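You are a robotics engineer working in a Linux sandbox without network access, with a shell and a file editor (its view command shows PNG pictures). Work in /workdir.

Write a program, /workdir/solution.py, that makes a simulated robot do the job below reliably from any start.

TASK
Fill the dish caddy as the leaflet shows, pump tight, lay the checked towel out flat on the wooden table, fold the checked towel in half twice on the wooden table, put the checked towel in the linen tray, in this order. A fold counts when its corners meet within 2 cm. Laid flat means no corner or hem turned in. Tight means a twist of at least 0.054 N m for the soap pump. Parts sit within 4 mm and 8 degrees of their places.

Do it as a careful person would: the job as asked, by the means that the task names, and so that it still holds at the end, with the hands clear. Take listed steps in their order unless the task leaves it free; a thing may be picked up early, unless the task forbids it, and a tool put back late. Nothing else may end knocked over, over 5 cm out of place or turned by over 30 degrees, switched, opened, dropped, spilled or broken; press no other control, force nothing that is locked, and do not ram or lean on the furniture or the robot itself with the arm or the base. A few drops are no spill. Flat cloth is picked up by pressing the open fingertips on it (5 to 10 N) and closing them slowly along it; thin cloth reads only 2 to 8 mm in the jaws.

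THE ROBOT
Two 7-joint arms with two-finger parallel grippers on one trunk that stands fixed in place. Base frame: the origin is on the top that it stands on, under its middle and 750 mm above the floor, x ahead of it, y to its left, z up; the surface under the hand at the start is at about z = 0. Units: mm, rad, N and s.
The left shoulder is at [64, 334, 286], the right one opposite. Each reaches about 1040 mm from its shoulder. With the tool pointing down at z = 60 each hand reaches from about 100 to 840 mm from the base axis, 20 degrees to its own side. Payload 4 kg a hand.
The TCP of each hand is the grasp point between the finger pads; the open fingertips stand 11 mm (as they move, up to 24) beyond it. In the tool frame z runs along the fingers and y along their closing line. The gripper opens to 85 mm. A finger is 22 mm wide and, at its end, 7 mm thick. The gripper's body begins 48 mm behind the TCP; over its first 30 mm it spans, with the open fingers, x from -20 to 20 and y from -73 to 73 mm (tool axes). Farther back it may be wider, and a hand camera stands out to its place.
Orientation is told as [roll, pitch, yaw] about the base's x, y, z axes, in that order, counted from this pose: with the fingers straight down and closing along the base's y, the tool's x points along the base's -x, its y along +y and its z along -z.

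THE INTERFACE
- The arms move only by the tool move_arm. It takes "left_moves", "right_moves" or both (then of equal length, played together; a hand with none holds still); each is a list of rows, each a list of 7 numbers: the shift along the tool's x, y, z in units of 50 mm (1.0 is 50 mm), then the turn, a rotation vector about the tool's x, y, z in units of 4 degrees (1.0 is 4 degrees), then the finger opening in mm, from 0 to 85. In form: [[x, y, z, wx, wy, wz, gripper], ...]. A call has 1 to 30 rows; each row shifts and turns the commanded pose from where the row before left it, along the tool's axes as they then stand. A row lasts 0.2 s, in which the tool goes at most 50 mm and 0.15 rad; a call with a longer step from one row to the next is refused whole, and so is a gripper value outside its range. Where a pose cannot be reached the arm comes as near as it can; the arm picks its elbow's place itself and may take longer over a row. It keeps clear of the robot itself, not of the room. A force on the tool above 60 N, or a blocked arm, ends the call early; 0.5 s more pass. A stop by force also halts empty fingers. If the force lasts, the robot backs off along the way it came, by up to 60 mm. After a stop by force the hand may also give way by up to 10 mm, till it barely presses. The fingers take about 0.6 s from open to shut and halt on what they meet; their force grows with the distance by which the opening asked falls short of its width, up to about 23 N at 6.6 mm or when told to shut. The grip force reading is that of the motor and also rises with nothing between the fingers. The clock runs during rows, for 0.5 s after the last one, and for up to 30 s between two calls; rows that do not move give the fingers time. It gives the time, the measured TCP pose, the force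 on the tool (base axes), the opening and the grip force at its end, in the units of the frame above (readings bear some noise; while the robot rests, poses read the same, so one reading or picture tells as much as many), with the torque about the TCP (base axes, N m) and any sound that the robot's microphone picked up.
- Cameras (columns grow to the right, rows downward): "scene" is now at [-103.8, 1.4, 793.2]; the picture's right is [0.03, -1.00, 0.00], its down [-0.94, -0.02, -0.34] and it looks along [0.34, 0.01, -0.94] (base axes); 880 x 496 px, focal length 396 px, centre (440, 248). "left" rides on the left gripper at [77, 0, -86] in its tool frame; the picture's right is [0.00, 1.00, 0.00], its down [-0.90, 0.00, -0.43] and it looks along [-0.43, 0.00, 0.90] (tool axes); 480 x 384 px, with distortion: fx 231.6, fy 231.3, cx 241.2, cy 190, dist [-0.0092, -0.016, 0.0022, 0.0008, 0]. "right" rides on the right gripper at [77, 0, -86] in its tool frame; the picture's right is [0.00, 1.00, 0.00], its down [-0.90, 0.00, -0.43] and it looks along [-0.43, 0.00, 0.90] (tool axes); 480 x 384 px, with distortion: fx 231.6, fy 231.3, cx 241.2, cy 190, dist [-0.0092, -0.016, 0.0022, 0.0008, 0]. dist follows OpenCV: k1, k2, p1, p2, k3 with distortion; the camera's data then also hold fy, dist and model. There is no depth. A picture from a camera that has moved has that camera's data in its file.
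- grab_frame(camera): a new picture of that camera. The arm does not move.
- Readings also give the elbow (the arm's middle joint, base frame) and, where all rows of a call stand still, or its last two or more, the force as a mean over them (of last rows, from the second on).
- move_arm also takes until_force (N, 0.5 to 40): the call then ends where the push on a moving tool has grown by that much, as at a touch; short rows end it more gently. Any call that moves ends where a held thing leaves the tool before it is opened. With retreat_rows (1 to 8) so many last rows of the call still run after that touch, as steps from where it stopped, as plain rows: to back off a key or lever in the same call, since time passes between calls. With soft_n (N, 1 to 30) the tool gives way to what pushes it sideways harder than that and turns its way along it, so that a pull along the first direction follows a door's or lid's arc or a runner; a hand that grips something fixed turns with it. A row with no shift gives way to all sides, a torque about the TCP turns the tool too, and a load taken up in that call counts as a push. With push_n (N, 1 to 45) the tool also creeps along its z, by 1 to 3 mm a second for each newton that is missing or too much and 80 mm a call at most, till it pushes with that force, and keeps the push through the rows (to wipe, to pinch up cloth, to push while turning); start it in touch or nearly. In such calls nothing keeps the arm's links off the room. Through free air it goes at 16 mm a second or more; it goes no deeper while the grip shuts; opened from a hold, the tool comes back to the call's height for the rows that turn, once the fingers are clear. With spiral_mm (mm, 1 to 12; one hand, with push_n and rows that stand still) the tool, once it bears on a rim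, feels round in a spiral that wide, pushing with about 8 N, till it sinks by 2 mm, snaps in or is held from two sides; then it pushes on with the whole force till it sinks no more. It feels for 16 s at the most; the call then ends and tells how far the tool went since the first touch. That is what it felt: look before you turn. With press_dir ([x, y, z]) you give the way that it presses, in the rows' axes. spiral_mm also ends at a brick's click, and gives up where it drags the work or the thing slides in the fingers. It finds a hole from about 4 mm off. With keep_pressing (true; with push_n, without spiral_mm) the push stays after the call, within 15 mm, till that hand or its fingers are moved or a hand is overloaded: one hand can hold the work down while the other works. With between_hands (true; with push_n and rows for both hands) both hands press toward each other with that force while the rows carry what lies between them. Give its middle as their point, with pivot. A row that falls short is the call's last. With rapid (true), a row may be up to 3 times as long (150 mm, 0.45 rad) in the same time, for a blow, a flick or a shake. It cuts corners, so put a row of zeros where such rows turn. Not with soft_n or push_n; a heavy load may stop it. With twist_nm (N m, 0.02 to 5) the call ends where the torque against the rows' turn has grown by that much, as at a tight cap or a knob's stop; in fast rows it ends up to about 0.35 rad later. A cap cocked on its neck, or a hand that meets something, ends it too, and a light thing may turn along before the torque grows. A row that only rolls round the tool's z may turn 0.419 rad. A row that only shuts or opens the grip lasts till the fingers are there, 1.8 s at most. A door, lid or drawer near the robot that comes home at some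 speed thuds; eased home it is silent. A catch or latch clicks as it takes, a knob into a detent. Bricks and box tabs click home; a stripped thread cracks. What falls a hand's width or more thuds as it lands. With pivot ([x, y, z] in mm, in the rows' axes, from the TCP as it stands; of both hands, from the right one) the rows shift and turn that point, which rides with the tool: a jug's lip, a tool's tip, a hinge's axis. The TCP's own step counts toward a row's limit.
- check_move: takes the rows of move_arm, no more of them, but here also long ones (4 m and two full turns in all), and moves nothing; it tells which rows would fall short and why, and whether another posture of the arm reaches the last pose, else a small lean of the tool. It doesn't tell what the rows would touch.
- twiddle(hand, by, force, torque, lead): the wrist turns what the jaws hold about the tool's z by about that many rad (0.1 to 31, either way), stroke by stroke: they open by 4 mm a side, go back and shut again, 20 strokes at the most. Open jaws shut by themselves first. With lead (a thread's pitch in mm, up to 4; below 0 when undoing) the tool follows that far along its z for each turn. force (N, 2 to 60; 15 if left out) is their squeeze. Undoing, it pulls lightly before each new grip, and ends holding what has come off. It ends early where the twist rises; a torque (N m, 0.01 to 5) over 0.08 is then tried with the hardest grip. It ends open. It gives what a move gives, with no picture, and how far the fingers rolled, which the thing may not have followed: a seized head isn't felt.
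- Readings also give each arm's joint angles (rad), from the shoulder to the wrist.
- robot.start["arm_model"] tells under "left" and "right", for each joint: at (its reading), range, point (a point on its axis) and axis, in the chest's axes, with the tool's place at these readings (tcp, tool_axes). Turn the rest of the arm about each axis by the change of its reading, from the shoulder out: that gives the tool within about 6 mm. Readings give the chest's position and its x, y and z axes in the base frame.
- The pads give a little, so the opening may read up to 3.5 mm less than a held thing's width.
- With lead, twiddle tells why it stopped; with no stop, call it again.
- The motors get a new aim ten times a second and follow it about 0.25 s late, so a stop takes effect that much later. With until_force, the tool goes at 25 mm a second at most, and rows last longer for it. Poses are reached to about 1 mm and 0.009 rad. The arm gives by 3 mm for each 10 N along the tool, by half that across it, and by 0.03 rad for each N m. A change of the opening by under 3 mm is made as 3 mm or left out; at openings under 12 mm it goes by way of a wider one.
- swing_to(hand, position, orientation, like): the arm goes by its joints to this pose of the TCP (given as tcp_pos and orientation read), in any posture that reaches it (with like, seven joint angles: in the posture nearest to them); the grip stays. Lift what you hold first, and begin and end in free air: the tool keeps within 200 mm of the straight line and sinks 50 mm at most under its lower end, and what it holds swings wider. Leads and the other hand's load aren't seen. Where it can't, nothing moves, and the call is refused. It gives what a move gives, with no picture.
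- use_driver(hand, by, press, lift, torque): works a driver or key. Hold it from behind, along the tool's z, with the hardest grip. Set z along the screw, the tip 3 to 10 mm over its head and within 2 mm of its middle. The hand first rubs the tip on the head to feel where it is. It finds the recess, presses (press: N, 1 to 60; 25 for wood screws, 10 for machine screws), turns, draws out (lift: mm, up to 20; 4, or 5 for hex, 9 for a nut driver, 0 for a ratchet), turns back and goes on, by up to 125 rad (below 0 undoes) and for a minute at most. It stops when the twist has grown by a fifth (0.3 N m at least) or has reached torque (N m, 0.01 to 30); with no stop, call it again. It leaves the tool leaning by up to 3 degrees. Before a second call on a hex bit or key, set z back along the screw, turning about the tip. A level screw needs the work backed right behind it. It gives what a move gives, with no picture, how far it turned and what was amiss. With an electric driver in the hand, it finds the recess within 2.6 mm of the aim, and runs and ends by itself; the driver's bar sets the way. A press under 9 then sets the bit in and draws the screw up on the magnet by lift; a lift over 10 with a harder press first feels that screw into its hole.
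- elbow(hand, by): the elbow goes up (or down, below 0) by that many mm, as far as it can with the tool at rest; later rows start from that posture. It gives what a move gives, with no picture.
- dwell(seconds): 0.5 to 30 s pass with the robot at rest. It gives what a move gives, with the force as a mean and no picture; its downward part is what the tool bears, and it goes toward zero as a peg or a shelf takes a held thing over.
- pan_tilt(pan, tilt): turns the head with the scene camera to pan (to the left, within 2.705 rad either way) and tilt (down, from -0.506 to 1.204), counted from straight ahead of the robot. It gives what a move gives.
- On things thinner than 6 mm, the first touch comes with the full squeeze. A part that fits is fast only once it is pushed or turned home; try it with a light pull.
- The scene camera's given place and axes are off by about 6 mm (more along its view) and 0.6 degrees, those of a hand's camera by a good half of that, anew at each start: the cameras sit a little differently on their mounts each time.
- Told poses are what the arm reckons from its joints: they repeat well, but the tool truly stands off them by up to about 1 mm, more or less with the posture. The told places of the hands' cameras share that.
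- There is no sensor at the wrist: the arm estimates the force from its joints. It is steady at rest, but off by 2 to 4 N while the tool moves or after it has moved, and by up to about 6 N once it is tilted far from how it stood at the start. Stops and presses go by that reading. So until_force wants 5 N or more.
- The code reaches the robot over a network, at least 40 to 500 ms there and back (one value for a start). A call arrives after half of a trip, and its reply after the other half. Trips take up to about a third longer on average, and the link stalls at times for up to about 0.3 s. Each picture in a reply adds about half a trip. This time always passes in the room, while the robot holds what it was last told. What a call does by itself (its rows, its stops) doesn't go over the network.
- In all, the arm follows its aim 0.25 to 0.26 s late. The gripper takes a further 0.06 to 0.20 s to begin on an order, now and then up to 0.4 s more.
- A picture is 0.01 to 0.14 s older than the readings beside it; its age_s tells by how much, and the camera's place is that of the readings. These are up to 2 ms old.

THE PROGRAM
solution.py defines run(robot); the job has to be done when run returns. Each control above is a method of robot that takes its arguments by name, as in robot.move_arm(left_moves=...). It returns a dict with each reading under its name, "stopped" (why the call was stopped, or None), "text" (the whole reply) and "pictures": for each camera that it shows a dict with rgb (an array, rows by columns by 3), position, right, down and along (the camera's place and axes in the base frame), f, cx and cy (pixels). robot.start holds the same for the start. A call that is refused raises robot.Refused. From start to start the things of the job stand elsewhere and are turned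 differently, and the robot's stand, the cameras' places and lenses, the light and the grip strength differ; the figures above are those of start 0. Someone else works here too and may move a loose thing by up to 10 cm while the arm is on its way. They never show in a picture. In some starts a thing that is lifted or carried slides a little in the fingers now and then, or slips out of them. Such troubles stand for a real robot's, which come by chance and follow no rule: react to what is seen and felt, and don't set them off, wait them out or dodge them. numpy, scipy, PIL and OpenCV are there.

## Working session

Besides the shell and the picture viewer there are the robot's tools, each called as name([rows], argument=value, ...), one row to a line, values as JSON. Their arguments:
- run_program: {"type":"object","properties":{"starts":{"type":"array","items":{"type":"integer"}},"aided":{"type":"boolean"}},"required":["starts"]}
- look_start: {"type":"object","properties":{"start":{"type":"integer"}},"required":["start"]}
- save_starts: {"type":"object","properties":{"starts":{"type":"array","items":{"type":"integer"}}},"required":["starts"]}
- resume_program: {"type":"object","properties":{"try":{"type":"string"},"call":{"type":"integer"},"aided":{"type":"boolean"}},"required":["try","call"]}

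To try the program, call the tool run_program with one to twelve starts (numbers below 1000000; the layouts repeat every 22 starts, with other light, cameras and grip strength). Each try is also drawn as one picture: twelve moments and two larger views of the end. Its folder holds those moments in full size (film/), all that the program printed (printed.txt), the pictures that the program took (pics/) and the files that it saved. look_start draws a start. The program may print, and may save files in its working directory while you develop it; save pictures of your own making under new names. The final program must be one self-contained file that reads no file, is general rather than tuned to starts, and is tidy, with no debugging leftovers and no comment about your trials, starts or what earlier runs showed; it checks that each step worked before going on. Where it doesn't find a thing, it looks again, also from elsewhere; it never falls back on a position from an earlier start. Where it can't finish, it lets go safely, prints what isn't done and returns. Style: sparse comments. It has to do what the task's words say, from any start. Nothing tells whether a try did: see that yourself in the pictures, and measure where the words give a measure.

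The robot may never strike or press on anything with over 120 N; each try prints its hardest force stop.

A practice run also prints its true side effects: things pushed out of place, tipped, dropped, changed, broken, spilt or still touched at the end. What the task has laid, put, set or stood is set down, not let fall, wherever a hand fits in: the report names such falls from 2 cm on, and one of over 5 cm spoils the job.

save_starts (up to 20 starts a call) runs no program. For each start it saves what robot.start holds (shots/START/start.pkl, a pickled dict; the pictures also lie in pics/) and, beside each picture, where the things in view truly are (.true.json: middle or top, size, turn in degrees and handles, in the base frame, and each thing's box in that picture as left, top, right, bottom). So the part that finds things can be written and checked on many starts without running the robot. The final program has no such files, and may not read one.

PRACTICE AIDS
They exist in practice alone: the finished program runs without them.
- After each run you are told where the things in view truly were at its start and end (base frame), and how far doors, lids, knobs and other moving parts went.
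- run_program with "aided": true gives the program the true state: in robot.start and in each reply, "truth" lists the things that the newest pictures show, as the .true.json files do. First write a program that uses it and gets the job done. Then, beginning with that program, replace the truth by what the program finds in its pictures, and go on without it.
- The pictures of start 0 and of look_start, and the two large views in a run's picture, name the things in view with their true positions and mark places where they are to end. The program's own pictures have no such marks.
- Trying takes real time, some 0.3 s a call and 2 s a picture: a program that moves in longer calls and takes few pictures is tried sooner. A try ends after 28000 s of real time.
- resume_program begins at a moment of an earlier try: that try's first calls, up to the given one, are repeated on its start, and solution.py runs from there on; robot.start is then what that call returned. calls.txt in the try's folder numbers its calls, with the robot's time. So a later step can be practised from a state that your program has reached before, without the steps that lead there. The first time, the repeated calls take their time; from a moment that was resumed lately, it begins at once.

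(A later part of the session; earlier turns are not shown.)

```bash
cd /workdir; sed -n 520,710p dev/towel.py; cat dev/main.py; cat dev/mk.sh dev/mkmix.sh dev/run_mix.py dev/dbg.py dev/dbg2.py
```

```text
        ring, options = cloth.rectangle(SIZES[0], (45, 65), (18, 18), 25), []
        if ring is not None:
            tips, blunt = cloth.reaches(ring)
            blunt |= [self.ironed > 1 and not cloth.corner_near(p, 13) for p in ring]
            near, far = sorted(([0, 1], [2, 3]), key=lambda hem: ring[hem, 0].sum())
            unrolled = sides(ring).min() > BREADTH - 22
            worse, better = sorted((near, far), key=lambda hem: norm(tips[hem[0]] - tips[hem[1]]))
            flaws = [i for i in (far + near if unrolled else far) if blunt[i]]
            note('tips', tips[:, :2].round().tolist(), blunt, sides(tips) - np.tile(SIZES[0], 2))
            roomy = ring[:, 0].min() > 135 and all(self.tray.from_rim(p) > 30 for p in ring)
            if self.touches < 3 and roomy and (flaws or unrolled):
                self.touches += 1
                if flaws and (self.touches != 2 or not unrolled):
                    return self.skim(cloth, ring[flaws[self.touches // 2 % len(flaws)]])
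                return self.smooth(cloth, tips[worse], tips[better])
            if self.landed and (any(blunt[near]) or not unrolled):
                # That hem curls under as it lands: spreading by the other one turns the towel over.
                hems = [(unit(ring[i - 1] - ring[i]), unit(ring[(i + 1) % 4] - ring[i])) for i in far]
                options = [self.by_ends(cloth, *(Corner(tips[i], sum(h), h) for i, h in zip(far, hems)), flip=True)]
        self.hangs += 1
        hull = cloth.edge[spatial.ConvexHull(cloth.edge[:, :2]).vertices]
        widest = max(itertools.combinations(hull, 2), key=lambda pair: norm(pair[0] - pair[1]))
        spans = [(corner, cloth.tip_at(cloth.farthest(corner.point))) for corner in cloth.corners]
        spans = sorted(spans, key=lambda pair: -norm(pair[0].point - pair[1].point)) + [[*map(cloth.tip_at, widest)]]
        pairs = cloth.long_hems() + [(a, b) for a, b in spans if norm(a.point - b.point) > (360 if a.hems else 400)]
        options += [self.by_ends(cloth, *pair) for pair in pairs if not self.repeats(*pair)]
        options = [option for option in options if option[1]]
        if not options or self.hangs > (6 if cloth.area < 0.7 * LENGTH * BREADTH else 11):
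            return self.draw_out(cloth)
        go_on, spots = options[self.misses // 2 % len(options)]
        return go_on(cloth, spots)

    def fold_once(self, cloth, ring):
        """Lifts the cloth by the middle of its long hems, so that its halves hang together, and lays it down.

        The ends are drawn in over the table's edge first: a curled corner would else land turned under.
        """
        tips, along = cloth.reaches(ring)[0], unit(ring[0] - ring[1])
        near, far = sorted((ring[hem].mean(0) + along * (along @ (tips - ring)[hem].mean(0))
                            for hem in ([0, 1], [2, 3])), key=lambda p: p[0])
        way, origin = unit(far - near), vec(self.brink, self.middle, 0)
        spots = {"left": Spot(far - 20 * way, heading(way)), "right": Spot(near + 20 * way, heading(way))}
        hold = self.take(cloth, spots, [(origin + place, math.radians(bearing)) for *place, bearing in FIRST_FOLD])
        self.folds, self.spans = 1, [BREADTH] * 2
        hold.half += 1
        hold.carry([at_height(hold.centre, 270)], step=25)
        for bearing, stops in itertools.groupby(FIRST_FOLD, key=lambda stop: stop[3]):
            hold.carry([origin + stop[:3] for stop in stops], math.radians(bearing), step=18)
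        let_go(self.rig, HANDS)

    def near_and_far(self, ring):
        """The ends, left one first, of the near side and of the far one, which is placed by the near one once it droops."""
        pairs = (ring[1:3], ring[[3, 0]]) if self.folds == 1 else (ring[:2], ring[2:])
        near, far = (side[np.argsort(-side[:, 1])] for side in sorted(pairs, key=lambda side: side[:, 0].sum()))
        if far[:, 0].max() < self.brink + 5:
            self.spans = np.linalg.norm(far - near, axis=1)
        return near, [a + span * unit(b - a) for a, b, span in zip(near, far, self.spans)]

    def overhangs(self, ends):
        return all(abs(p[0] - self.brink - FLANK - OVERHANG[self.folds]) < 5 for p in ends) and abs(ends[0][1] + ends[1][1]) < 30

    def push_out(self, cloth, ends):
        """Slides the folded cloth till one side stands out over the table's edge."""
        along = unit(ends[0] - ends[1])
        spots = {hand: Spot(p - 70 * np.cross(along, UP) - 38 * SIDE[hand] * along, heading(along) - ABREAST)
                 for hand, p in zip(HANDS, ends)}
        goal = vec(self.brink + FLANK + OVERHANG[self.folds] - 70, 0, 0)
        hold = self.hover(cloth, spots, [(goal, ABREAST)], 14)
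        hold.press(14, 8, 4 + 5 * self.folds)
        hold.slide(goal, ABREAST, 8)
        lift_off(self.rig, HANDS)

    def take_side(self, cloth, ends, ahead=()):
        inset = 19 + 9 * (self.misses % 3)
        spots = {hand: Spot(vec(self.brink, p[1] - inset * SIDE[hand], 0), ABREAST) for hand, p in zip(HANDS, ends)}
        hold = self.hover(cloth, spots, ahead, OPEN)
        self.misses += 1
        hold.scoop(self.brink + FLANK, {1: 4, 2: 12}[self.folds])
        self.misses = 0
        return hold

    def fold_again(self, cloth, ring):
        """Turns the side that stands out over onto the opposite one."""
        goals, ends = self.near_and_far(ring)
        hold = self.take_side(cloth, ends, [(np.mean(goals, 0), ABREAST)])
        self.folds, self.spans, self.ironed = 2, [BREADTH / 2] * 2, 0
        flap = np.mean(ends, 0)[0] - self.brink - FLANK + 23
        way, bearing = unit(np.mean(goals, 0) - np.mean(ends, 0)), heading(goals[0] - goals[1])
        end = at_height(np.mean(goals, 0), 0) - flap * way
        hold.carry([end - 150 * way + 135 * UP], bearing, step=15)
        hold.carry([end - back * way + z * UP for back, z in ((120, 125), (15, 32), (0, 18))], step=15)
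        hold.wipe_off(way)

    def stow(self, cloth, ends, tray):
        """Takes the folded towel by its crease and draws it in over the tray's rim, which keeps its layers even."""
        bearing = heading(-tray.R[:, 0]) % (2 * math.pi)
        hold = self.take_side(cloth, ends, [(tray.p, bearing)])
        hold.carry([vec(self.brink - 80, 0, 196)], step=20)
        hold.carry([tray.world(vec(0, PATH[0][0], 196))], bearing, step=20)
        hold.carry([tray.world(vec(0, y, z)) for y, z in PATH], step=15)
        let_go(self.rig, HANDS, 26)

    def recover(self, why):
        """Gets both hands free; a towel that one hand still holds is laid down first."""
        rig = self.rig
        print(f"towel: {why}")
        holding = [hand for hand in HANDS if rig.grip[hand] == 0 and rig.width(hand) > 1 and
                   (rig.pos(hand)[2] > 75 or rig.pos(hand)[0] > self.brink - 150)]
        free = [hand for hand in HANDS if hand not in holding[:1]]
        with contextlib.suppress(Failed):
            let_go(rig, free)
            self.park(free)
            for hand in holding[:1]:
                self.trail(hand)
        with contextlib.suppress(Failed):
            if any(rig.grip[hand] == 0 for hand in HANDS):
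                let_go(rig, HANDS)

    def outline(self, cloth):
        """The ring of corners if the towel lies flat, or as the last fold should have left it."""
        if self.folds:
            droops = cloth.edge[:, 0].max() > self.brink + 5
            less, more = (np.roll(vec(*give), self.folds - 1) for give in ((18 * droops, 0), (7 * droops, 0)))
            ring = cloth.rectangle(SIZES[self.folds], 16 + less, EXCESS[self.folds] + more, 11)
            note('lie down', ring is not None and self.lie_down(cloth, ring))
            if ring is not None and (droops or self.ironed < 2 or self.lie_down(cloth, ring)):
                return ring
        ring, self.folds = cloth.rectangle(SIZES[0], (25, 18), EXCESS[0], 12), None
        if ring is not None:
            tips, blunt = cloth.reaches(ring)
            slack = np.tile(SIZES[0], 2) - sides(tips)
            note('slack', slack, blunt)
            self.folds = 0
            if blunt.any() or slack.max() > 11 + 2 * self.touches or (self.ironed > 1 and not self.lie_down(cloth, ring)):
                self.folds = None
        return ring

    def advance(self):
        """Looks how things lie and does the step that is next. Returns whether all is done."""
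        tray = self.tray
        self.park()
        cloth = self.see(tray.find())
        if self.folds == 2 and cloth.lies_folded_in(tray.seen):
            if tray.stands_at(tray.home):
                return True
            return tray.slide(tray.home)
        ring = self.outline(cloth)
        ends = self.near_and_far(ring)[1] if self.folds else None
        ready = self.folds and self.overhangs(ends)
        place = Thing(TRAY, (370, ends[0][1] + 135, 0)) if ready and self.folds == 2 else self.aside
        if not tray.stands_at(place):
            return self.draw_out(cloth) if tray.is_hindered(cloth, place) else tray.slide(place)
        if self.folds is None:
            return self.open_up(cloth)
        amiss = not ready and not self.lie_down(cloth, ring)
        if not self.ironed or (self.ironed < 2 and amiss) or (self.ironed < 3 and not self.folds and abs(self.shear(ring)) > 4):
            return self.iron_corners(cloth, ring)
        if self.folds == 0:
            return self.fold_once(cloth, ring)
        if not ready:
            return self.push_out(cloth, ends)
        return self.fold_again(cloth, ring) if self.folds == 1 else self.stow(cloth, ends, tray.seen)

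    def undone(self):
        return list(STAGES[0 if self.folds is None else self.folds + 1:])

    def put_away(self):
        self.rig.call("pan_tilt", pan=0, tilt=1.1)
        for _ in range(ROUNDS):
            try:
                if self.brink is None:
                    self.park()
                    self.tray.true_scene_camera()
                    self.find_brink()
                if self.advance():
                    return
            except TROUBLE as why:
                self.recover(why)
        with contextlib.suppress(*TROUBLE):
            self.park()
            self.tray.find()
            if self.tray.home and not self.tray.is_hindered(self.see(), self.tray.home):
                self.tray.slide(self.tray.home)
        raise Failed("the towel could not be put away")


# ---------------------------------------------------------------- the job

def run(robot):
    rig = Rig(robot)
    caddy, towel = Caddy(rig), None
    try:
        rig.fly({"left": (vec(420, 330, 300), down(-1.57))}, 300)
        caddy.fill()
        towel = Towel(rig, caddy.station.p[1] + 515)
        towel.put_away()
        print("The caddy is filled, and the towel lies folded in the linen tray.")
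    except Failed as why:
        print(f"Stopped: {why}.")
        left = [f"the {part.name} in its place" for part in PARTS if part.name not in caddy.done]
        print("Not done:", ", ".join(left + (towel.undone() if towel else list(STAGES))))
        with contextlib.suppress(Failed):
            let_go(rig, HANDS, OPEN)
cd /workdir/dev; cat core.py shapes.py parts.py caddy.py "$@" > ../solution.py; python3 -m pyflakes ../solution.py 2>/dev/null | head; python3 -c "import ast;ast.parse(open('../solution.py').read())"
# sh mkmix.sh LIMIT caddy_starts...
cd /workdir/dev; L=$1; shift
python3 - "$L" "$@" > run_mix.py <<'P'
import sys,pickle
K=[pickle.load(open(f'/workdir/shots/{s}/start.pkl','rb'))['right_tcp_pos'] for s in sys.argv[2:]]
print(f'LIMIT={sys.argv[1]}; WITH_CADDY={[list(map(float,k)) for k in K]}')
print(open('run_mix0.py').read())
P
sh mk.sh cloth.py towel.py main.py dbg.py dbg2.py run_mix.py exp_stow.py
LIMIT=900; WITH_CADDY=[[419.9, -614.0, 270.3], [449.4, -506.7, 319.5], [207.0, -781.5, 258.6]]
class Out(Exception): pass
_adv=Towel.advance
def adv(s):
    if s.rig.now['t']>LIMIT: raise Out()
    return _adv(s)
Towel.advance=adv
def closeup(s,p,tag):
    try:
        for yaw,sl in ((0.8,0.1),):
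            s.rig.fly({'right':eye(at_height(p,8),yaw,170,sl)},120); s.rig.look('right'); t=tru(s.rig,'checked towel'); note('CLOSE',tag,'#%d'%N[0],t and t['own_corners'])
    except Failed as e: note('CLOSE failed',e)
spy(Caddy,'fill',lambda s,a,k,r:note('CADDY done #%d t%.0f'%(N[0],s.rig.now['t'])))
_run=run
def run(robot):
    try:
        if any(norm(vec(*k)-robot.start['right_tcp_pos'])<.5 for k in WITH_CADDY): return _run(robot)
        rig=Rig(robot); rig.fly({'left':(vec(420,330,300),down(-1.57))},300)
        caddy=Caddy(rig); caddy.find_station()
        towel=Towel(rig,caddy.station.p[1]+515)
        try: towel.put_away(); print('DONE')
        except Failed as why: print('FAILED',why)
    except Out: print('FAILED time')



def spy(cls,name,show):
    f=getattr(cls,name)
    def g(self,*a,**k):
        r=f(self,*a,**k)
        try: show(self,a,k,r)
        except Exception as e: note('spy',name,repr(e))
        return r
    setattr(cls,name,g)
np.set_printoptions(precision=1,suppress=True,linewidth=200)
def T(t): return 'None' if t is None else f'{t.p} t{math.degrees(t.tilt()):.0f} s{t.score:.2f}'
LOG=open('log.txt','w')
def note(*a): LOG.write(' '.join(map(str,a))+'\n'); LOG.flush()
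N=[0]
def _call(s,a,k,r):
    N[0]+=1
    if k.get('until_force')==11 and r: note('  MET',s.pos('right'),s.force('right'),r[:20])
    if a[0]=='twiddle' and (r or s.now['strokes']>1): note('  tw',s.now['fingers rolled'],s.now['strokes'],s.pos('right'),r)
    opts={x:(round(v,2) if isinstance(v,float) else v) for x,v in k.items() if 'moves' not in x and x not in ('press_dir','like','position','orientation')}
    if a[0]!='twiddle' and (r or (opts and 'twist_nm' not in opts and 'push_n' not in opts and 'pan' not in opts)) and not ('until_force' in k and (not r or 'as was asked' in r)) and not (a[0]=='elbow' and k['by']<80):
        hs=[h for h in HANDS if h+'_moves' in k or k.get('hand')==h]
        extra=[l[:160] for l in s.now['text'].split('\n') if (':' not in l[:32] or 'sound' in l) and 'joints allow' not in l]
        note('  #%d t%.0f'%(N[0],s.now['t']),a[0],opts,*[f"{h[0]}{s.pos(h)} F{s.force(h)} w{s.width(h)}/{s.now[h+'_grip_force']}" for h in hs],(r or '').replace('the force on the tool changed by as much as was asked; the commanded pose now lies on the','TOUCH')[:110],*extra)
spy(Rig,'call',_call)
_c=Rig.call
def _cc(s,*a,**k):
    try: return _c(s,*a,**k)
    except Failed as e:
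        N[0]+=1; note('  #%d'%N[0],'STOP',str(e)[:40],[s.width(h) for h in HANDS]); raise
Rig.call=_cc
spy(Rig,'look',lambda s,a,k,r:N.__setitem__(0,N[0]+1))
if 'Caddy' in globals():
    spy(Caddy,'find_station',lambda s,a,k,r:note('station',T(s.station),s.rig.offset['right']))
    spy(Caddy,'search',lambda s,a,k,r:note('found',a[0].name,T(r)))
    spy(Caddy,'take',lambda s,a,k,r:note('took #%d'%N[0],a[0].name,'w',s.rig.width('right'),s.rig.now['right_grip_force'],'held',r.p,rotvec(r.R)*57.3))
    spy(Caddy,'align',lambda s,a,k,r:note('align #%d'%N[0],r.p-a[1].p,rotvec(r.R@a[1].R.T)*57.3,'seat',s.seat(a[0]).p,'el',s.rig.now['right_elbow'][2],'UNSEEN'*(r is a[1])))
    spy(Caddy,'lower',lambda s,a,k,r:note('lower %.1f'%r,s.rig.pos('right')))
    spy(Caddy,'inspect',lambda s,a,k,r:note('inspect #%d'%N[0],a[0].name,r,T(s.things[a[0].name]),s.things[a[0].name].p-s.seat(a[0]).p,'yaw %.0f'%math.degrees(heading(s.things[a[0].name].R[:,0])),'caddy',s.caddy.p,'%.1f'%math.degrees(heading(s.caddy.R[:,0]))))
    spy(Caddy,'holding',lambda s,a,k,r:r or note('EMPTY',s.rig.width('right'),s.rig.grip['right'],s.rig.now['right_grip_force']))

def tw(rig,tag):
    r=rig.robot.grab_frame(camera='scene'); N[0]+=1
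    for t in r.get('truth',[]):
        if t['name']=='checked towel':
            c=np.array(t['own_corners']);note(tag,'#%d t%.0f'%(N[0],rig.now['t']),c.astype(int).tolist(),'open',t['lies_open'],'top',t['top_z'],np.linalg.norm(c-np.roll(c,1,0),axis=1).round().astype(int)); return t
_look=Rig.look
def look(s,camera):
    pass
    g=s.robot.grab_frame
    def keep(**k):
        s.last=g(**k); return s.last
    s.robot.grab_frame=keep
    try: return _look(s,camera)
    finally: s.robot.grab_frame=g
try: Rig.look=look
except Exception: pass
def tru(rig,name):
    return next((t for t in getattr(rig,'last',{}).get('truth',[]) if t['name']==name),None)
def _see(s,a,k,r):
    t=tru(s.rig,'checked towel'); more=[]
    if t:
        c=np.array(t['own_corners']); g=[round(norm(c[i]-c[j])) for i,j in itertools.combinations(range(4),2) if norm(c[i]-c[j])<70]
        more=['TRUE',c.astype(int).tolist(),t['lies_open'],t['top_z'],*(['GAPS',g] if g else [])]
    note('see #%d t%.0f'%(N[0],s.rig.now['t']),'a%.2f'%(r.area/LENGTH/BREADTH),[c.point[:2].round().astype(int).tolist() for c in r.corners],*more)
spy(Towel,'see',_see)
def enter(cls,name,show):
    f=getattr(cls,name)
    def g(self,*a,**k):
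        show(self,a,k); return f(self,*a,**k)
    setattr(cls,name,g)
for n in ('spread','lay_out','draw_out','smooth','skim','iron_corners','fold_once','push_out','fold_again','stow'): enter(Towel,n,lambda s,a,k,n=n:note('>>',n,'#%d'%N[0]))
_pinch=Hold.pinch
def pinch(s,*a):
    try: return _pinch(s,*a)
    finally: PLOG and note('pinch #%d'%N[0],*[f"{h[0]}{p.point[:2].round()} y{math.degrees(s.twist[h]+s.bearing):.0f} w{s.rig.width(h)}/{s.rig.now[h+'_grip_force']}" for h,p in s.spots.items()])
Hold.pinch=pinch
spy(Hold,'stretch',lambda s,a,k,r:note('stretched %.0f'%(2*s.half+10)))
spy(Towel,'find_brink',lambda s,a,k,r:note('brink',s.brink))
enter(Tray,'slide',lambda s,a,k:note('>> slide #%d'%N[0],s.seen.p,'%.1f s%.2f'%(math.degrees(heading(s.seen.R[:,1])),s.seen.score),*([tru(s.rig,'linen tray')[x] for x in ('centre','yaw')] if tru(s.rig,'linen tray') else ()),'->',a[0].p))
spy(Tray,'true_scene_camera',lambda s,a,k,r:note('scene',s.rig.offset['scene'],'right',s.rig.offset['right']))
def print(*a): note('>>',*a)

_move=Rig.move
def move(s,goals,*a,**k):
    try: return _move(s,goals,*a,**k)
    except Failed as e:
        if 'fell short' in str(e): note('  SHORT #%d'%N[0],*[f'{h[0]} goal{p} at{s.pos(h)} dR{norm(rotvec(s.axes(h).T@R)):.2f} q{s.joints(h)}' for h,(p,R) in goals.items()],[l[:150] for l in s.now['text'].split('\n') if ':' not in l[:32]])
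        raise
Rig.move=move

_hm=Cloth.has_moved
Cloth.has_moved=lambda s,v:(note('chk #%d'%N[0]),_hm(s,v))[1]

_stroke=Hold.stroke
def stroke(s,w,*a):
    f0=[s.rig.force(h)[2] for h in s.spots]
    try: return _stroke(s,w,*a)
    finally:
        if VERB: note('   stroke',np.array(f0),'->',np.array([s.rig.force(h)[2] for h in s.spots]),'z',np.array([s.rig.pos(h)[2] for h in s.spots]),'w',[s.rig.width(h) for h in s.spots])
Hold.stroke=stroke
VERB=0; PLOG=1
def offs(rig,tag=''):
    """corner offsets about their mean: u toward the free edge, v along the crease"""
    rig.look('scene'); t=tru(rig,'checked towel')
    if not t: return
    c=np.array(t['own_corners']); m=c.mean(0)
    d=(m-np.array(t['centre']))[:2]; k=int(abs(d[0])>abs(d[1])); u=np.eye(3)[k]*np.sign(d[k]); v=np.eye(3)[1-k]*np.sign(d[1-k])
    o=np.argsort(c[:,2],kind='stable'); gap=max(norm(a-b) for a,b in itertools.combinations(c,2))
    note('OFFS',tag,'u',((c-m)@u).round().astype(int),'v',((c-m)@v).round().astype(int),'z',c[:,2].astype(int),'max %.0f'%gap,'top',t['top_z'])

def cor(rig):
    rig.look('scene'); t=tru(rig,'checked towel'); return np.array(t['own_corners'] if t else [0])
```

```bash
cd /workdir; cat dev/cloth.py
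```

```text
# ---------------------------------------------------------------- seeing the towel

LENGTH, BREADTH, CHECK = 492.0, 328.0, 33.0
SIZES = (LENGTH, BREADTH), (BREADTH, LENGTH / 2), (LENGTH / 2, BREADTH / 2)
DIAGONAL = math.hypot(LENGTH, BREADTH)


def tints(rgb, blur=0.8):
    """Log ratios that don't depend on brightness: green over red, and red over blue."""
    log = np.log(cv2.GaussianBlur(rgb.astype(np.float32), (0, 0), blur) + 8)
    return log[..., 1] - log[..., 0], log[..., 0] - log[..., 2]


def largest(mask):
    n, labels, stats, _ = cv2.connectedComponentsWithStats(mask.astype(np.uint8))
    return labels == 1 + np.argmax(stats[1:, cv2.CC_STAT_AREA]) if n > 1 else mask.astype(bool)


class Plan:
    """A picture laid onto a level plane: rows run along x, columns along y."""

    def __init__(self, view, low, high, res, z):
        self.low, self.high, self.res, self.z = vec(*low[:2]), high, res, z
        self.points = level_grid(low, high, res, z)
        uv = view.project(self.points).astype(np.float32)
        self.rgb = cv2.remap(view.rgb, uv[..., 0], uv[..., 1], cv2.INTER_LINEAR)
        self.seen = view.sees(self.points)

    def sample(self, image, P):
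        index = (np.asarray(P)[..., :2] - self.low) / self.res
        return ndimage.map_coordinates(image.astype(np.float32), np.moveaxis(index, -1, 0), order=1)

    def outline(self, mask):
        contours = cv2.findContours(mask.astype(np.uint8), cv2.RETR_EXTERNAL, cv2.CHAIN_APPROX_NONE)[0]
        c = max(contours, key=len)[:, 0]
        return self.points[c[:, 1], c[:, 0]]


class Corner:
    """A place to pinch: a tip, the way into the cloth and, at a true corner, its two hems."""

    def __init__(self, point, inward, hems=None, score=0.0):
        self.point, self.inward, self.hems, self.score = point, unit(inward), hems, score


def fit_line(points):
    middle = points.mean(0)
    _, s, vt = np.linalg.svd(points - middle, full_matrices=False)
    return middle, vt[0], s[1] / math.sqrt(len(points))


def crossing(p, d, q, e):
    return p + d * np.linalg.lstsq(np.c_[d, -e], q - p, rcond=None)[0][0]


def sides(ring):
    return np.linalg.norm(ring - np.roll(ring, -1, 0), axis=1)


class Cloth(Plan):
    """The towel as it lies on the table."""

    def __init__(self, view, low, high, res=1.5, z=2.0):
        super().__init__(view, low, high, res, z)
        self.green, warm = tints(self.rgb)
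        least = 0.3
        for _ in range(2):
            green = cv2.morphologyEx(((self.green > least) & self.seen).astype(np.uint8), cv2.MORPH_OPEN, disc(1))
            body = self.body = largest(cv2.morphologyEx(green, cv2.MORPH_CLOSE, disc(14 / res)))
            if body.sum() * res ** 2 < 1500:
                raise Failed("the towel is not in sight")
            least = min(np.percentile(self.green[body], 8) + 0.13, 0.3)
        away = ndimage.distance_transform_edt(~body) * res
        white = np.percentile(warm[body & self.seen], 90)
        wood = warm[(away > 14) & (away < 60) & self.seen & (warm > white + 0.15)]
        limit = white + 0.45 * ((np.median(wood) if wood.size else white + 0.6) - white)
        mask = (((warm < limit) | (green > 0)) & (away < 15) & self.seen).astype(np.uint8)
        mask = cv2.morphologyEx(cv2.morphologyEx(mask, cv2.MORPH_CLOSE, disc(2)), cv2.MORPH_OPEN, disc(2))
        self.mask = ndimage.binary_fill_holes(largest(mask))
        self.area = self.mask.sum() * res ** 2
        self.edge = self.outline(self.mask)
        self.centre = self.points[self.mask].mean(0)
        gx, gy = np.gradient(self.green)
        self.fourfold = (gx * gx + gy * gy) * np.exp(4j * np.arctan2(gy, gx)) * self.mask
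        self.corners = self.find_corners()

    def weave(self, point, a, b, size=62):
        """How well the checks run along a and b, undisturbed, in the square at point (0 to 1)."""
        t = np.arange(4, size, 2.0)
        P = point + t[:, None, None] * a + t[None, :, None] * b
        if self.sample(self.seen, P).mean() < 0.9:
            return 0.0
        patch = self.sample(self.green, P)
        patch = (patch - patch.mean()) / (np.linalg.norm(patch - patch.mean()) + 1e-6)
        period, phase = (g.reshape(-1, 1) for g in np.meshgrid(CHECK * vec(0.9, 1, 1.1, 1.2), np.arange(0, 1, 0.05)))
        stripes = np.clip((np.abs((t / period - phase) % 1 - 0.5) - 0.15) * 8 + 0.5, 0, 1)
        along_a, along_b = (stripes[np.argmax(stripes @ (m - m.mean()) / stripes.std(1))]
                            for m in (patch.mean(1), patch.mean(0)))
        model = np.outer(along_a, along_b)
        return float(np.sum(patch * model) / (np.linalg.norm(model - model.mean()) + 1e-6))

    def uncovered(self, a, b, across):
        """How much of the strip beside the line from a to b shows checks that run along that line (up to 1)."""
        fourfold = self.fourfold * np.exp(-4j * heading(b - a))
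        strip = a + np.linspace(0.05, 0.85, 200)[:, None, None] * (b - a) + np.arange(14, 54, 2)[:, None] * across
        aligned, total = (self.sample(image, strip).reshape(8, -1).sum(1) for image in (fourfold.real, abs(fourfold)))
        return float(np.mean(aligned / (total + 1e-6)))

    def grain(self, point, yaw):
        """The run of the weave at a point that is nearest to yaw, or yaw itself where the cloth is crumpled."""
        near = self.fourfold[np.linalg.norm(self.points - point, axis=-1) < 28]
        return yaw + wrap(np.angle(near.sum()) / 4 - yaw, math.pi / 2) * (abs(near.sum()) > 0.4 * abs(near).sum())

    def tips(self, span=30):
        """Indices of the outline's sharpest outward points."""
        k = int(span / self.res / 1.15)
        chord = (np.roll(self.edge, k, 0) + np.roll(self.edge, -k, 0)) / 2
        sharp = np.linalg.norm(chord - self.edge, axis=1) * (self.sample(self.mask, chord) > 0.5)
        peaks = (sharp == ndimage.maximum_filter1d(sharp, 2 * k, mode="wrap")) & (sharp > 0.35 * span)
        return np.flatnonzero(peaks)

    def find_corners(self):
        """The towel's own corners that lie flat and free: square, straight and true to the weave."""
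        found, steps = [], np.arange(1, int(70 / self.res))
        clear = cv2.erode(self.seen.astype(np.uint8), disc(3), borderValue=0)
        for i in self.tips():
            tip, lines = self.edge[i], []
            for way in (1, -1):
                side = self.edge[(i + way * steps) % len(self.edge)]
                r = np.linalg.norm(side - tip, axis=1)
                side = side[(r > 7) & (r < 52)]
                if len(side) > 12 and r.max() > 48 and self.sample(clear, side).mean() > 0.9:
                    middle, d, rms = fit_line(side)
                    lines.append((middle, d * np.sign(d @ (middle - tip)), rms))
            if len(lines) < 2:
                continue
            (p, a, rms_a), (q, b, rms_b) = lines
            point = crossing(p, a, q, b)
            if max(rms_a, rms_b) < 2.2 and abs(a @ b) < 0.34 and norm(point - tip) < 9:
                score = self.weave(point, a, b)
                if score > 0.68 and all(norm(point - c.point) > 20 for c in found):
                    found.append(Corner(point, a + b, (a, b), score))
        return found

    def tip_at(self, point):
        around = self.points[self.mask & (np.linalg.norm(self.points - point, axis=-1) < 45)]
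        return Corner(point, around.mean(0) - point)

    def extremity(self, way):
        return self.tip_at(self.edge[np.argmax(self.edge @ way)])

    def farthest(self, point):
        return self.edge[np.argmax(np.linalg.norm(self.edge - point, axis=1))]

    def footing(self, point, yaw, margin):
        """The nearest place at which both fingertips come down so far inside the outline."""
        inside = ndimage.distance_transform_edt(self.mask) * self.res
        near, across = point + level_grid((-42, -42), (43, 43), 3, 0).reshape(-1, 3), 22 * flat(yaw + math.pi / 2)
        depth = np.minimum(self.sample(inside, near + across), self.sample(inside, near - across))
        return near[np.argmax(7 * np.minimum(depth, margin) - np.linalg.norm(near - point, axis=1))]

    def corner_near(self, point, reach):
        near = [c for c in self.corners if norm(c.point - point) < reach]
        return min(near, key=lambda c: norm(c.point - point), default=None)

    def long_hems(self):
        """Pairs of places between which a long hem seems to lie uncovered, the likeliest first."""
        tips = [self.tip_at(point) for point in self.edge[self.tips()] if not self.corner_near(point, 20)]
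        pairs = [*itertools.combinations(self.corners + tips, 2),
                 *((corner, self.hem_from(corner, k)) for corner in self.corners for k in (0, 1))]
        found = []
        for a, b in pairs:
            span = b.point - a.point
            true = [max(hem @ unit(way) for hem in c.hems) for c, way in ((a, span), (b, -span)) if c.hems]
            if (350 if true else 400) < norm(span) < LENGTH + 20 and min(true, default=1) > 0.93:
                shown = max(self.uncovered(a.point, b.point, np.cross(unit(span), side * UP)) for side in (1, -1))
                if shown > 0.33:
                    found.append((shown + 0.3 * len(true) + norm(span) / LENGTH, a, b))
        return [pair for _, *pair in sorted(found, key=lambda f: -f[0])]

    def hem_from(self, corner, k):
        """A place near the far end of the straight piece of outline that leaves a corner along one of its hems."""
        way, across = corner.hems[k], corner.hems[1 - k]
        start = np.argmin(np.linalg.norm(self.edge - corner.point, axis=1))
        walk = np.roll(self.edge, -start, 0) - corner.point
        walk = walk if walk[20] @ way > walk[-20] @ way else walk[::-1]
        end = 30
        while end < len(walk) // 2:
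            middle, d, _ = fit_line(walk[:end])
            if np.abs(np.cross(walk[:end + 5] - middle, d)[:, 2]).max() > 7:
                break
            end += 5
        return Corner(corner.point + walk[end - 1] - 20 * way + 15 * across, across - way)

    def bounds(self, edge):
        """The least rectangle round an outline, as a ring of corners that begins with a long side."""
        ring = [at_height(p, self.z) for p in cv2.boxPoints(cv2.minAreaRect(edge[:, :2].astype(np.float32)))]
        return np.roll(ring, int(norm(ring[0] - ring[1]) < norm(ring[1] - ring[2])), 0)

    def rectangle(self, size, less, more, stray):
        """The ring of corners if the towel lies as a rectangle of this size, give or take so much."""
        ring, lines = self.bounds(self.edge), []
        if np.abs(sides(ring)[:2] - size).max() > 70:
            return None
        for a, b in zip(ring, np.roll(ring, -1, 0)):
            along, off = (self.edge - a) @ unit(b - a), np.abs(np.cross(self.edge - a, unit(b - a))[:, 2])
            side = self.edge[(np.abs(along / norm(b - a) - 0.5) < 0.4) & (off < 45)]
            lines.append(fit_line(side if len(side) > 20 else np.array([a, b]))[:2])
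        ring = np.array([crossing(*lines[i - 1], *lines[i]) for i in range(4)])
        polygon, excess = ring[:, :2].astype(np.float32), sides(ring) - np.tile(size, 2)
        off = [abs(cv2.pointPolygonTest(polygon, (float(x), float(y)), True)) for x, y, _ in self.edge[::2]]
        note('rect', size, excess, 'stray %.1f'%np.percentile(off, 98))
        fits = np.all((excess > -np.tile(less, 2)) & (excess < np.tile(more, 2)))
        return ring if fits and np.percentile(off, 98) < stray else None

    def reaches(self, ring):
        """How far the cloth reaches toward each corner of a ring, and whether it ends bluntly there."""
        tips, blunt = [], []
        for i, p in enumerate(ring):
            a, b = unit(p - ring[i - 1]), unit(p - ring[(i + 1) % 4])
            tip = self.edge[np.argmax(self.edge @ (a + b))]
            near = self.edge[np.linalg.norm(self.edge - tip, axis=1) < 28] - tip
            missing = np.linalg.norm(near - a * max(near @ a) - b * max(near @ b), axis=1).min()
            tips.append(tip + 2.5 * (a + b))
            blunt.append(missing > (11 if self.corner_near(tip, 12) else 8.5))
        return np.array(tips), np.array(blunt)

    def lies_folded_in(self, tray):
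        edge = self.outline(self.body)
        excess = sides(self.bounds(edge))[:2] - SIZES[2]
        note('in tray', np.abs(tray.own(edge)).max(0), excess)
        return np.all(np.abs(tray.own(edge)[:, :2]) < (160, 124)) and excess.min() > -30 and excess.max() < 19

    def has_moved(self, view):
        """Whether a newer picture shows green where there was none."""
        green = tints(Plan(view, self.low, self.high, self.res, self.z).rgb)[0] > 0.3
        before = cv2.dilate((self.green > 0.2).astype(np.uint8), disc(2)) > 0
        note('moved? %.3f'%(np.sum(green & ~before)/(green.sum()+1)))
        return np.sum(green & ~before) > 0.08 * green.sum() + 150
```

```bash
cd /workdir; cat dev/caddy.py
```

```text
# ---------------------------------------------------------------- filling the caddy

SURE = 0.36
TRIES = 14
THREAD, PITCH, TWIST = 4 * math.pi, 3.0, 0.078
OVERVIEW = [((170, 30, 30), 1.57, 330, -0.2), ((160, 0, 30), 2.3, 330, 0.1), ((180, 0, 30), 3.14, 300, 0.2),
            ((160, 0, 30), 4.71, 330, 0.3)]
CLOSE_UP = [((0, 0, 30), 3.14, 210, 0.1), ((0, 0, 30), 1.9, 230, 0.1)]


class Caddy:
    """Finds the caddy and its parts and puts them together with the right hand."""

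    def __init__(self, rig):
        self.rig, self.hand, self.arm = rig, "right", rig.arm["right"]
        self.station = self.caddy = self.post = None
        self.things, self.done, self.failed, self.opening = {}, [], [], OPEN

    def others(self, part):
        return [*(Thing(shape, self.station.p, self.station.R) for shape in (SURROUNDINGS, BOARD)), self.caddy,
                *(thing for name, thing in self.things.items() if name != part.name)]

    def screens(self, part):
        return self.others(part)[1:]

    def track_caddy(self, views, spread, extra=()):
        screens = [self.things[name] for name in self.things if name in self.done] + list(extra)
        caddy = refine(self.caddy, views, screens, (spread, spread, 0.01, 0.01, 0.01, 10 * spread))
        if caddy.score > SURE * 0.8:
            self.caddy = caddy

    def views(self, looks, shift=(0, 0, 0)):
        views = []
        for target, yaw, distance, slant in looks:
            for lean in (0, -0.25, 0.25):
                p, R = eye(self.station.world(vec(*target) + shift), yaw, distance, slant + lean)
                if self.arm.solve(p, R)[1] > 0.07 and hand_room(p, R, [OPEN], self.others(CUP)) > 12:
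                    self.rig.fly({self.hand: (p, R)}, 160)
                    views.append(self.rig.look(self.hand))
                    break
        return views

    def find_station(self):
        """Finds the board, then fits it and the hand camera's true mount to a round of pictures."""
        rig = self.rig
        for y, yaw in ((-520, 1.57), (-560, 2.8), (-350, 2.4), (-680, 1.3)):
            rig.fly({self.hand: eye(vec(390, y, 0), yaw, 420, -0.1)}, 300)
            view = rig.look(self.hand)
            guesses = Evidence([view], (120, y - 220), (560, y + 220), STATION.tones, 4, 76).guesses(
                STATION, [(np.eye(3), turns(360, 5), [0])], 3)
            self.station = max((refine(g, [view], spread=(15, 15, 0.01, 0.01, 0.01, 80)) for g in guesses),
                               key=lambda t: t.score)
            if self.station.score < 0.25:
                continue
            self.caddy = Thing(CADDY, self.station.p, self.station.R)
            guess, views = self.station, self.views(OVERVIEW + CLOSE_UP)

            def place(x):
                rig.offset[self.hand] = x[6:]
                for v in views:
                    v.mount(x[6:])
                return guess.nudged(x)

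            self.station = settle(place, (15, 15, 0.01, 0.01, 0.01, 40, 3, 3, 4, 6, 6, 6), views,
                                  reaches=(16, 12, 8, 6, 4, 3, 2, 1.5))
            if self.station.score > SURE:
                self.caddy, self.post = (Thing(shape, self.station.p, self.station.R) for shape in (CADDY, POST))
                self.track_caddy(views, 3)
                return views[:len(OVERVIEW)]
        raise Failed("the caddy was not found")

    def search(self, part, evidence, views):
        screens = self.screens(part)
        found = [refine(guess, views, screens) for guess in evidence.guesses(part.shape, part.rests, 8)]
        if part is PUMP:
            best = max(found, key=lambda t: t.score)
            found += [refine(Thing(part.shape, best.p, best.R @ rz(a)), views, screens) for a in turns(360, 45)]
        if part.name in self.things:
            found += [refine(guess, views, screens) for guess in [self.things[part.name], *self.jams(part)]]
        free = [t for t in found if room(t.world(np.vstack(part.shape.cores)), screens) > -2 or
                norm(t.p - self.seat(part).p) < 30]
        best = max(free, key=lambda t: t.score, default=None)
        if best and part in (SPONGE, FLASK):
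            face = max((*best.R.T, *-best.R.T), key=lambda way: way[2])
            level = refine(Thing(part.shape, best.p, rot(np.cross(face, UP)) @ best.R), views, screens, (4, 4, 4, 1, 1, 60))
            return level if face[2] > 0.98 and level.score > best.score - 0.05 else best
        return best

    def survey(self, views=None):
        """Finds every part that is not yet in the caddy, looking farther afield for those that are missing."""
        wanted = [part for part in (FLASK, SPONGE, PUMP, CUP, BRUSH) if part.name not in self.done]
        if views is None:
            views = self.views(OVERVIEW[:1])
            if all(p.name in self.things and refine(self.things[p.name], views, self.screens(p),
                                                    (1, 1, 1, 20, 20, 20)).score > SURE for p in wanted):
                return
            views += self.views(OVERVIEW[1:])
        for shift in ((0, 0, 0), (-110, 0, 0), (30, 190, 0), (0, -150, 0), (60, 0, 0), (-60, 330, 0)):
            if any(shift):
                views = self.views(OVERVIEW, shift)
            middle = self.station.world(vec(165, 10, 0) + shift)
            evidence = Evidence(views, middle - (190, 240, 0), middle + (190, 240, 0),
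                                {tone for part in wanted for tone in part.shape.tones}, top=150)
            for part in list(wanted):
                thing = self.search(part, evidence, views)
                self.things.pop(part.name, None)
                if thing and thing.score > SURE:
                    self.things[part.name] = thing
                    wanted.remove(part)
            if not wanted:
                return
        if any(part is self.next_part() for part in wanted):
            raise Failed(f"the {self.next_part().name} was not found")

    def next_part(self):
        return next(part for part in PARTS if part.name not in self.done)

    def seat(self, part):
        base = self.post if part is PARKED_PUMP else self.caddy
        p = base.world(part.seat)
        if part is PUMP and FLASK.name in self.things:
            p = at_height(self.things[FLASK.name].world(48 * UP), p[2])
        return Thing(part.shape, p, base.R)

    def jams(self, part):
        """Ways in which a part may stick askew in its seat."""
        seat = self.seat(part)
        return [Thing(part.shape, seat.p + rise * UP + 30 * tilt * way, rot(tilt * np.cross(UP, way)) @ seat.R)
                for rise, tilt in ((9, 0.17), (11, 0.27), (14, 0.37)) for way in (*seat.R.T[:2], *-seat.R.T[:2])]

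    def seated(self, part, thing):
        seat = self.seat(part)
        off = thing.p - seat.p
        tilt = min(thing.tilt(), math.pi - thing.tilt()) if part is SPONGE else thing.tilt()
        if part.name == PUMP.name:
            return norm(off[:2]) < 5 and -18 < off[2] < 8 and tilt < 0.2
        return norm(off[:2]) < 3.2 and abs(off[2]) < 4.5 and tilt < 0.1

    def align(self, part, held):
        """One picture shows both the held part and its seat. Returns the part's pose in the tool's frame."""
        rig = self.rig
        if not self.holding():
            raise Slipped(f"the {part.name} has left the fingers")
        tool, view = Thing(None, *rig.pose(self.hand)), rig.look(self.hand)
        if part is SPONGE:
            size = np.where(np.abs(held.R[1]) > 0.7, rig.width(self.hand), SPONGE_SIZE)
            held = Thing(Shape([(pillow(size, 3.5), "pink")]), held.p, held.R)
        fits = [settle(lambda x: guess.nudged(x).on(tool), (1.5, 0.7, 1.5, 15, 15, 25), [view], self.screens(part),
                       (6, 4, 3, 2, 1.5))
                for guess in (held.nudged(np.r_[-sag * UP @ tool.R, 0, turn, 0])
                              for sag, turn in ((0, 0), (4, 0), (8, 0), (12, 0), (0, 70), (0, -70), (0, 150), (0, -150)))]
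        best = max(fits, key=lambda t: t.score + 0.08 * (t is fits[0]))
        if best.score < 0.25:
            return Thing(part.shape, held.p, held.R)
        if part is PUMP:
            self.things[FLASK.name] = refine(self.things[FLASK.name], [view], [self.caddy, best], (1, 1, 0.3, 3, 3, 10))
        elif part is PARKED_PUMP:
            self.post = refine(self.post, [view], [best], (0.8, 0.8, 0.3, 0.1, 0.1, 0.1))
        else:
            self.track_caddy([view], 0.8, [best])
        return Thing(part.shape, best.p, best.R).within(tool)

    def holding(self):
        asked, squeeze = self.rig.grip[self.hand], self.rig.now[self.hand + "_grip_force"]
        return self.rig.width(self.hand) > asked + 1.5 or (asked > 5 and squeeze > 2)

    def shut(self, opening, width):
        """Closes the fingers slowly on something of this width."""
        rig, firm = self.rig, max(min(width - 12, 0.66 * width), 0)
        widths = [*np.arange(opening - 4, max(width - 8, 0), -4), firm]
        with contextlib.suppress(Slipped):
            rig.trace({self.hand: [rig.pose(self.hand)] * len(widths)}, widths)
        for rows in (3, 1):
            with contextlib.suppress(Slipped):
                rig.trace({self.hand: [rig.pose(self.hand)] * rows}, [firm] * rows)

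    def take(self, part, start, grasp, opening):
        """Looks once more from close by, and grips. Returns the part's pose in the tool's frame."""
        rig, hand = self.rig, self.hand
        R = start.R @ grasp.R
        rig.fly({hand: (start.world(grasp.p) - 70 * R[:, 2], R)}, 160)
        start = refine(start, [rig.look(hand)], self.screens(part), (6, 6, 1.2, 25, 25, 100))
        if start.score < SURE * 0.85:
            raise Failed(f"the {part.name} is not where it was")
        p, R = start.world(grasp.p), start.R @ grasp.R
        self.opening = min(opening, OPEN)
        rig.set_grip([hand], self.opening)
        rig.move({hand: (p - 38 * R[:, 2], R)})
        if rig.move({hand: (p, R)}, step=10, until_force=11) and norm(rig.pos(hand) - p) > 3.5:
            raise Failed(f"the fingers met something on the way to the {part.name}")
        self.shut(self.opening, grasp.width)
        if not self.holding() or rig.width(hand) > grasp.width + 4:
            raise Failed(f"the {part.name} is not between the fingers")
        held = Thing(part.shape, start.p, start.R).within(Thing(None, *rig.pose(hand)))
        return held.nudged(vec(0, -held.world(grasp.p @ UP * UP)[1], 0, 0, 0, 0))

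    def tool_for(self, held, end, above=0.0):
        R = end.R @ held.R.T
        return end.p + above * UP - R @ held.p, R

    def carry(self, part, held, goal):
        """To the goal, no higher than the things on the way ask for."""
        rig, start = self.rig, self.rig.pose(self.hand)
        cloud = np.vstack([hand_cloud(round(rig.width(self.hand)))[::3], held.world(held.shape.point[::3])])
        laps = rig.route(self.hand, goal)[1]
        for height in range(int(start[0][2]) + 20, 260, 15):
            ends = [(at_height(p, max(p[2], height)), R) for p, R in (start, goal)]
            if all(room(p + cloud @ R.T, self.others(part)) > 11 for p, R in blend(*ends, np.linspace(0, 1, 30), laps)[0]):
                break
        rig.fly({self.hand: goal}, height)

    def lower(self, held, end, to=-3, rims=(), force=6):
        """Straight down, gently where it may touch. Returns how far above the end the held thing stopped."""
        p, R = self.tool_for(held, end)
        heights = [self.rig.pos(self.hand)[2] - p[2]]
        while heights[-1] > to:
            slow = any(-3 < heights[-1] - rim < 8 for rim in (0, *rims))
            heights.append(max(heights[-1] - (2 if slow else 5), to))
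        self.rig.trace({self.hand: [(p + h * UP, R) for h in heights]}, until_force=force)
        return self.rig.pos(self.hand)[2] - p[2]

    def dip(self, held, end):
        """Brings the sponge's lower edges into the slot one after the other: caught on the rim, it would turn in the jaws."""
        rig, rim = self.rig, SPONGE.rims[0]
        across = unit(np.cross(end.R @ held.R[1], UP))
        half = np.abs(across @ end.R) @ SPONGE_SIZE / 2

        def pose(way, inset, height, tilt):
            edge = half * way - SPONGE_SIZE[2] / 2 * UP
            R = rot(tilt * 4 / half * np.cross(UP, way))
            return self.tool_for(held, Thing(None, end.p + edge - inset * way - R @ edge, R @ end.R), rim + height)

        way = max((across, -across), key=lambda way: 3 * way @ self.caddy.R[:, 1] +
                  min(hand_room(*pose(way, -2, -6, 1), [round(rig.width(self.hand))], self.others(SPONGE)), 6))
        stops = (4, 4, 1), (4, 0, 1), (4, -3, 1), (4, -6, 1), (1, -6, 1), (-1, -6, 1), (-2, -6, 0.75), (-2, -6, 0.5)
        rig.move({self.hand: pose(way, *stops[0])}, step=8)
        rig.trace({self.hand: [pose(way, *stop) for stop in (*stops, (-2, -6, 0.25), (-2, -6, 0), (-1, -8, 0), (0, -10, 0))]})

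    def insert(self, part, held, turn):
        """Past each rim in turn: by eye at first, then by feel. Returns whether the part went in, and how it is held."""
        rig, hand = self.rig, self.hand

        def end(across=0.0, along=0.0, swing=0.0):
            seat = self.seat(part)
            jaws = unit(at_height(seat.R @ turn @ held.R[1], 0))
            return Thing(part.shape, seat.p + along * jaws + across * np.cross(jaws, UP), rot(swing * jaws) @ seat.R @ turn)

        self.carry(part, held, self.tool_for(held, end(), part.rims[0] + 16))
        held = self.align(part, held)
        for rim, to in zip(part.rims, [r + 6 for r in part.rims[1:]] + [-3]):
            for attempt, grope in enumerate(part.gropes):
                if attempt == 0 or (not any(grope) and part is not PARKED_PUMP):
                    rig.move({hand: self.tool_for(held, end(), rim + 4)}, step=12)
                    held = self.align(part, held)
                p, R = self.tool_for(held, end(*grope), rim + 3)
                if hand_room(p - (rim + 3) * UP, R, [round(rig.width(hand))], self.others(part)) < -3:
                    return False, held
                rig.move({hand: (p, R)}, step=12)
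                if part is SPONGE and rig.width(hand) > 30:
                    self.dip(held, end())
                short = self.lower(held, end(*grope), to, [rim])
                if max(to, 0) + 3.5 < short < rim - 6:
                    short = self.lower(held, end(*grope), to, force=12)
                if short < max(to, 0) + 3.5:
                    break
            else:
                return False, held
        return True, held

    def let_go(self, width):
        rig, hand = self.rig, self.hand
        rig.trace({hand: [rig.pose(hand)] * 4}, [min(width + more, OPEN) for more in (0, 5, 10, 10)])
        rig.shift([hand], -55 * rig.axes(hand)[:, 2], step=20)
        rig.set_grip([hand], OPEN)

    def set_down(self, part, held, end):
        self.carry(part, held, self.tool_for(held, end, 18))
        self.lower(held, end)
        return True, held

    def move_part(self, part):
        """One pick and place: into the seat, to a spot with more room, or back. Returns whether it was the seat."""
        (start, grasp, opening, end), direct = plan_part(
            self.arm, part, self.things[part.name], self.seat(part), self.station, self.others(part), self.failed)
        self.failed.append(start.R @ grasp.R)
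        taken, placed = self.take(part, start, grasp, opening), False
        try:
            placed, held = self.insert(part, taken, self.seat(part).R.T @ end.R) if direct else self.set_down(part, taken, end)
        except Slipped:
            raise
        except Failed as why:
            print(f"{part.name}: {why}")
        if not placed:
            held = self.set_down(part, taken, start)[1]
        self.things[part.name] = held.on(Thing(None, *self.rig.pose(self.hand)))
        self.let_go(grasp.width)
        if placed:
            self.failed = []
        return placed and direct

    def inspect(self, part):
        """Whether the part sits in its place, by two close looks."""
        target = self.station.own(self.seat(part).p)
        views = self.views([(target, yaw, 215, slant) for yaw, slant in ((3.14, 0.25), (1.7, 0.1))])
        self.track_caddy(views, 5, [self.things[part.name]])
        guesses = [self.things[part.name], *self.jams(part)]
        if part.name == PUMP.name:
            guesses = [Thing(STANDING_PUMP, guesses[0].p, rz(a)) for a in turns(360, 12)]
        for _ in range(2):
            thing = max((refine(guess, views, self.screens(part), (4, 4, 4, 50, 50, 120)) for guess in guesses),
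                        key=lambda t: t.score)
            guesses, self.things[part.name] = [thing], thing
        return thing.score > SURE * 0.8 and self.seated(part, thing)

    def screw(self):
        """Turns the pump down by its collar, the nozzle between the fingers, till it is tight."""
        rig, hand, pump = self.rig, self.hand, self.things[PUMP.name]
        lowest = heading(pump.p - self.arm.point[0]) + 0.3
        yaw = lowest + 5.7 - (lowest + 5.7 - heading(pump.R[:, 0])) % math.pi
        rig.fly({hand: (pump.p + 75 * UP, down(yaw))}, 190)
        if rig.move({hand: (pump.p + 17.5 * UP, down(yaw))}, step=12, until_force=11):
            raise Failed("the fingers met something on the way to the collar")
        turned, tight = 0.0, False
        while not tight and turned < THREAD + 4:
            stroke = float(np.clip(THREAD - 0.5 - turned, 0.15, 1))
            if yaw - stroke < lowest + 0.2:
                rig.set_grip([hand], OPEN)
                yaw += math.pi
                rig.move({hand: (at_height(pump.p, rig.pos(hand)[2]), down(yaw))})
            tight = "twist" in (rig.call("twiddle", hand=hand, by=stroke, lead=PITCH, torque=TWIST) or "")
            rig.grip[hand] = rig.width(hand)
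            if not 26 < rig.width(hand) < 55:
                raise Failed("the collar was not between the fingers")
            turned += rig.now["fingers rolled"]
            yaw += wrap(heading(-rig.axes(hand)[:, 0]) - yaw)
        if tight:
            self.shut(45, 30)
            rig.trace({hand: [(rig.pos(hand), down(yaw - a)) for a in (0.03, 0.06, 0.085, 0.085)]})
        self.things[PUMP.name] = Thing(pump.shape, rig.pos(hand) - 17.5 * UP, pump.R)
        rig.set_grip([hand], OPEN)
        rig.shift([hand], 60 * UP)
        return tight and self.inspect(PUMP) and self.things[PUMP.name].p[2] < self.seat(PUMP).p[2] - 3

    def back_off(self):
        """Frees the hand; what it still holds is first lowered onto whatever is below."""
        rig, hand = self.rig, self.hand
        with contextlib.suppress(Failed):
            if self.holding() and rig.pos(hand)[2] > 40:
                rig.shift([hand], (20 - rig.pos(hand)[2]) * UP, step=10, until_force=7)
        with contextlib.suppress(Failed):
            rig.set_grip([hand], min(max(rig.width(hand), self.opening), OPEN))
        with contextlib.suppress(Failed):
            if rig.pos(hand)[2] < 150:
                rig.shift([hand], -50 * rig.axes(hand)[:, 2], step=20, until_force=30)
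            rig.set_grip([hand], OPEN)

    def put(self, part):
        """One attempt at a part. Returns whether it then sits in its place."""
        def there(stage):
            return part.name in self.things and self.seated(stage, self.things[part.name]) and self.inspect(stage)

        if not there(part):
            if not (part is PUMP and there(PARKED_PUMP)):
                self.survey()
                if part is PUMP and self.things[part.name].tilt() > 0.3:
                    if not (self.move_part(PARKED_PUMP) and there(PARKED_PUMP)):
                        return False
            if not ((self.seated(part, self.things[part.name]) or self.move_part(part)) and self.inspect(part)):
                return False
        return part is not PUMP or self.screw()

    def fill(self):
        self.survey(self.find_station())
        for part in PARTS:
            for _ in range(TRIES):
                try:
                    if self.put(part):
                        self.done.append(part.name)
                        self.failed = []
                        break
                except TROUBLE as why:
                    print(f"{part.name}: {why}")
                    self.back_off()
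            else:
                raise Failed(f"the {part.name} could not be put in its place")
```

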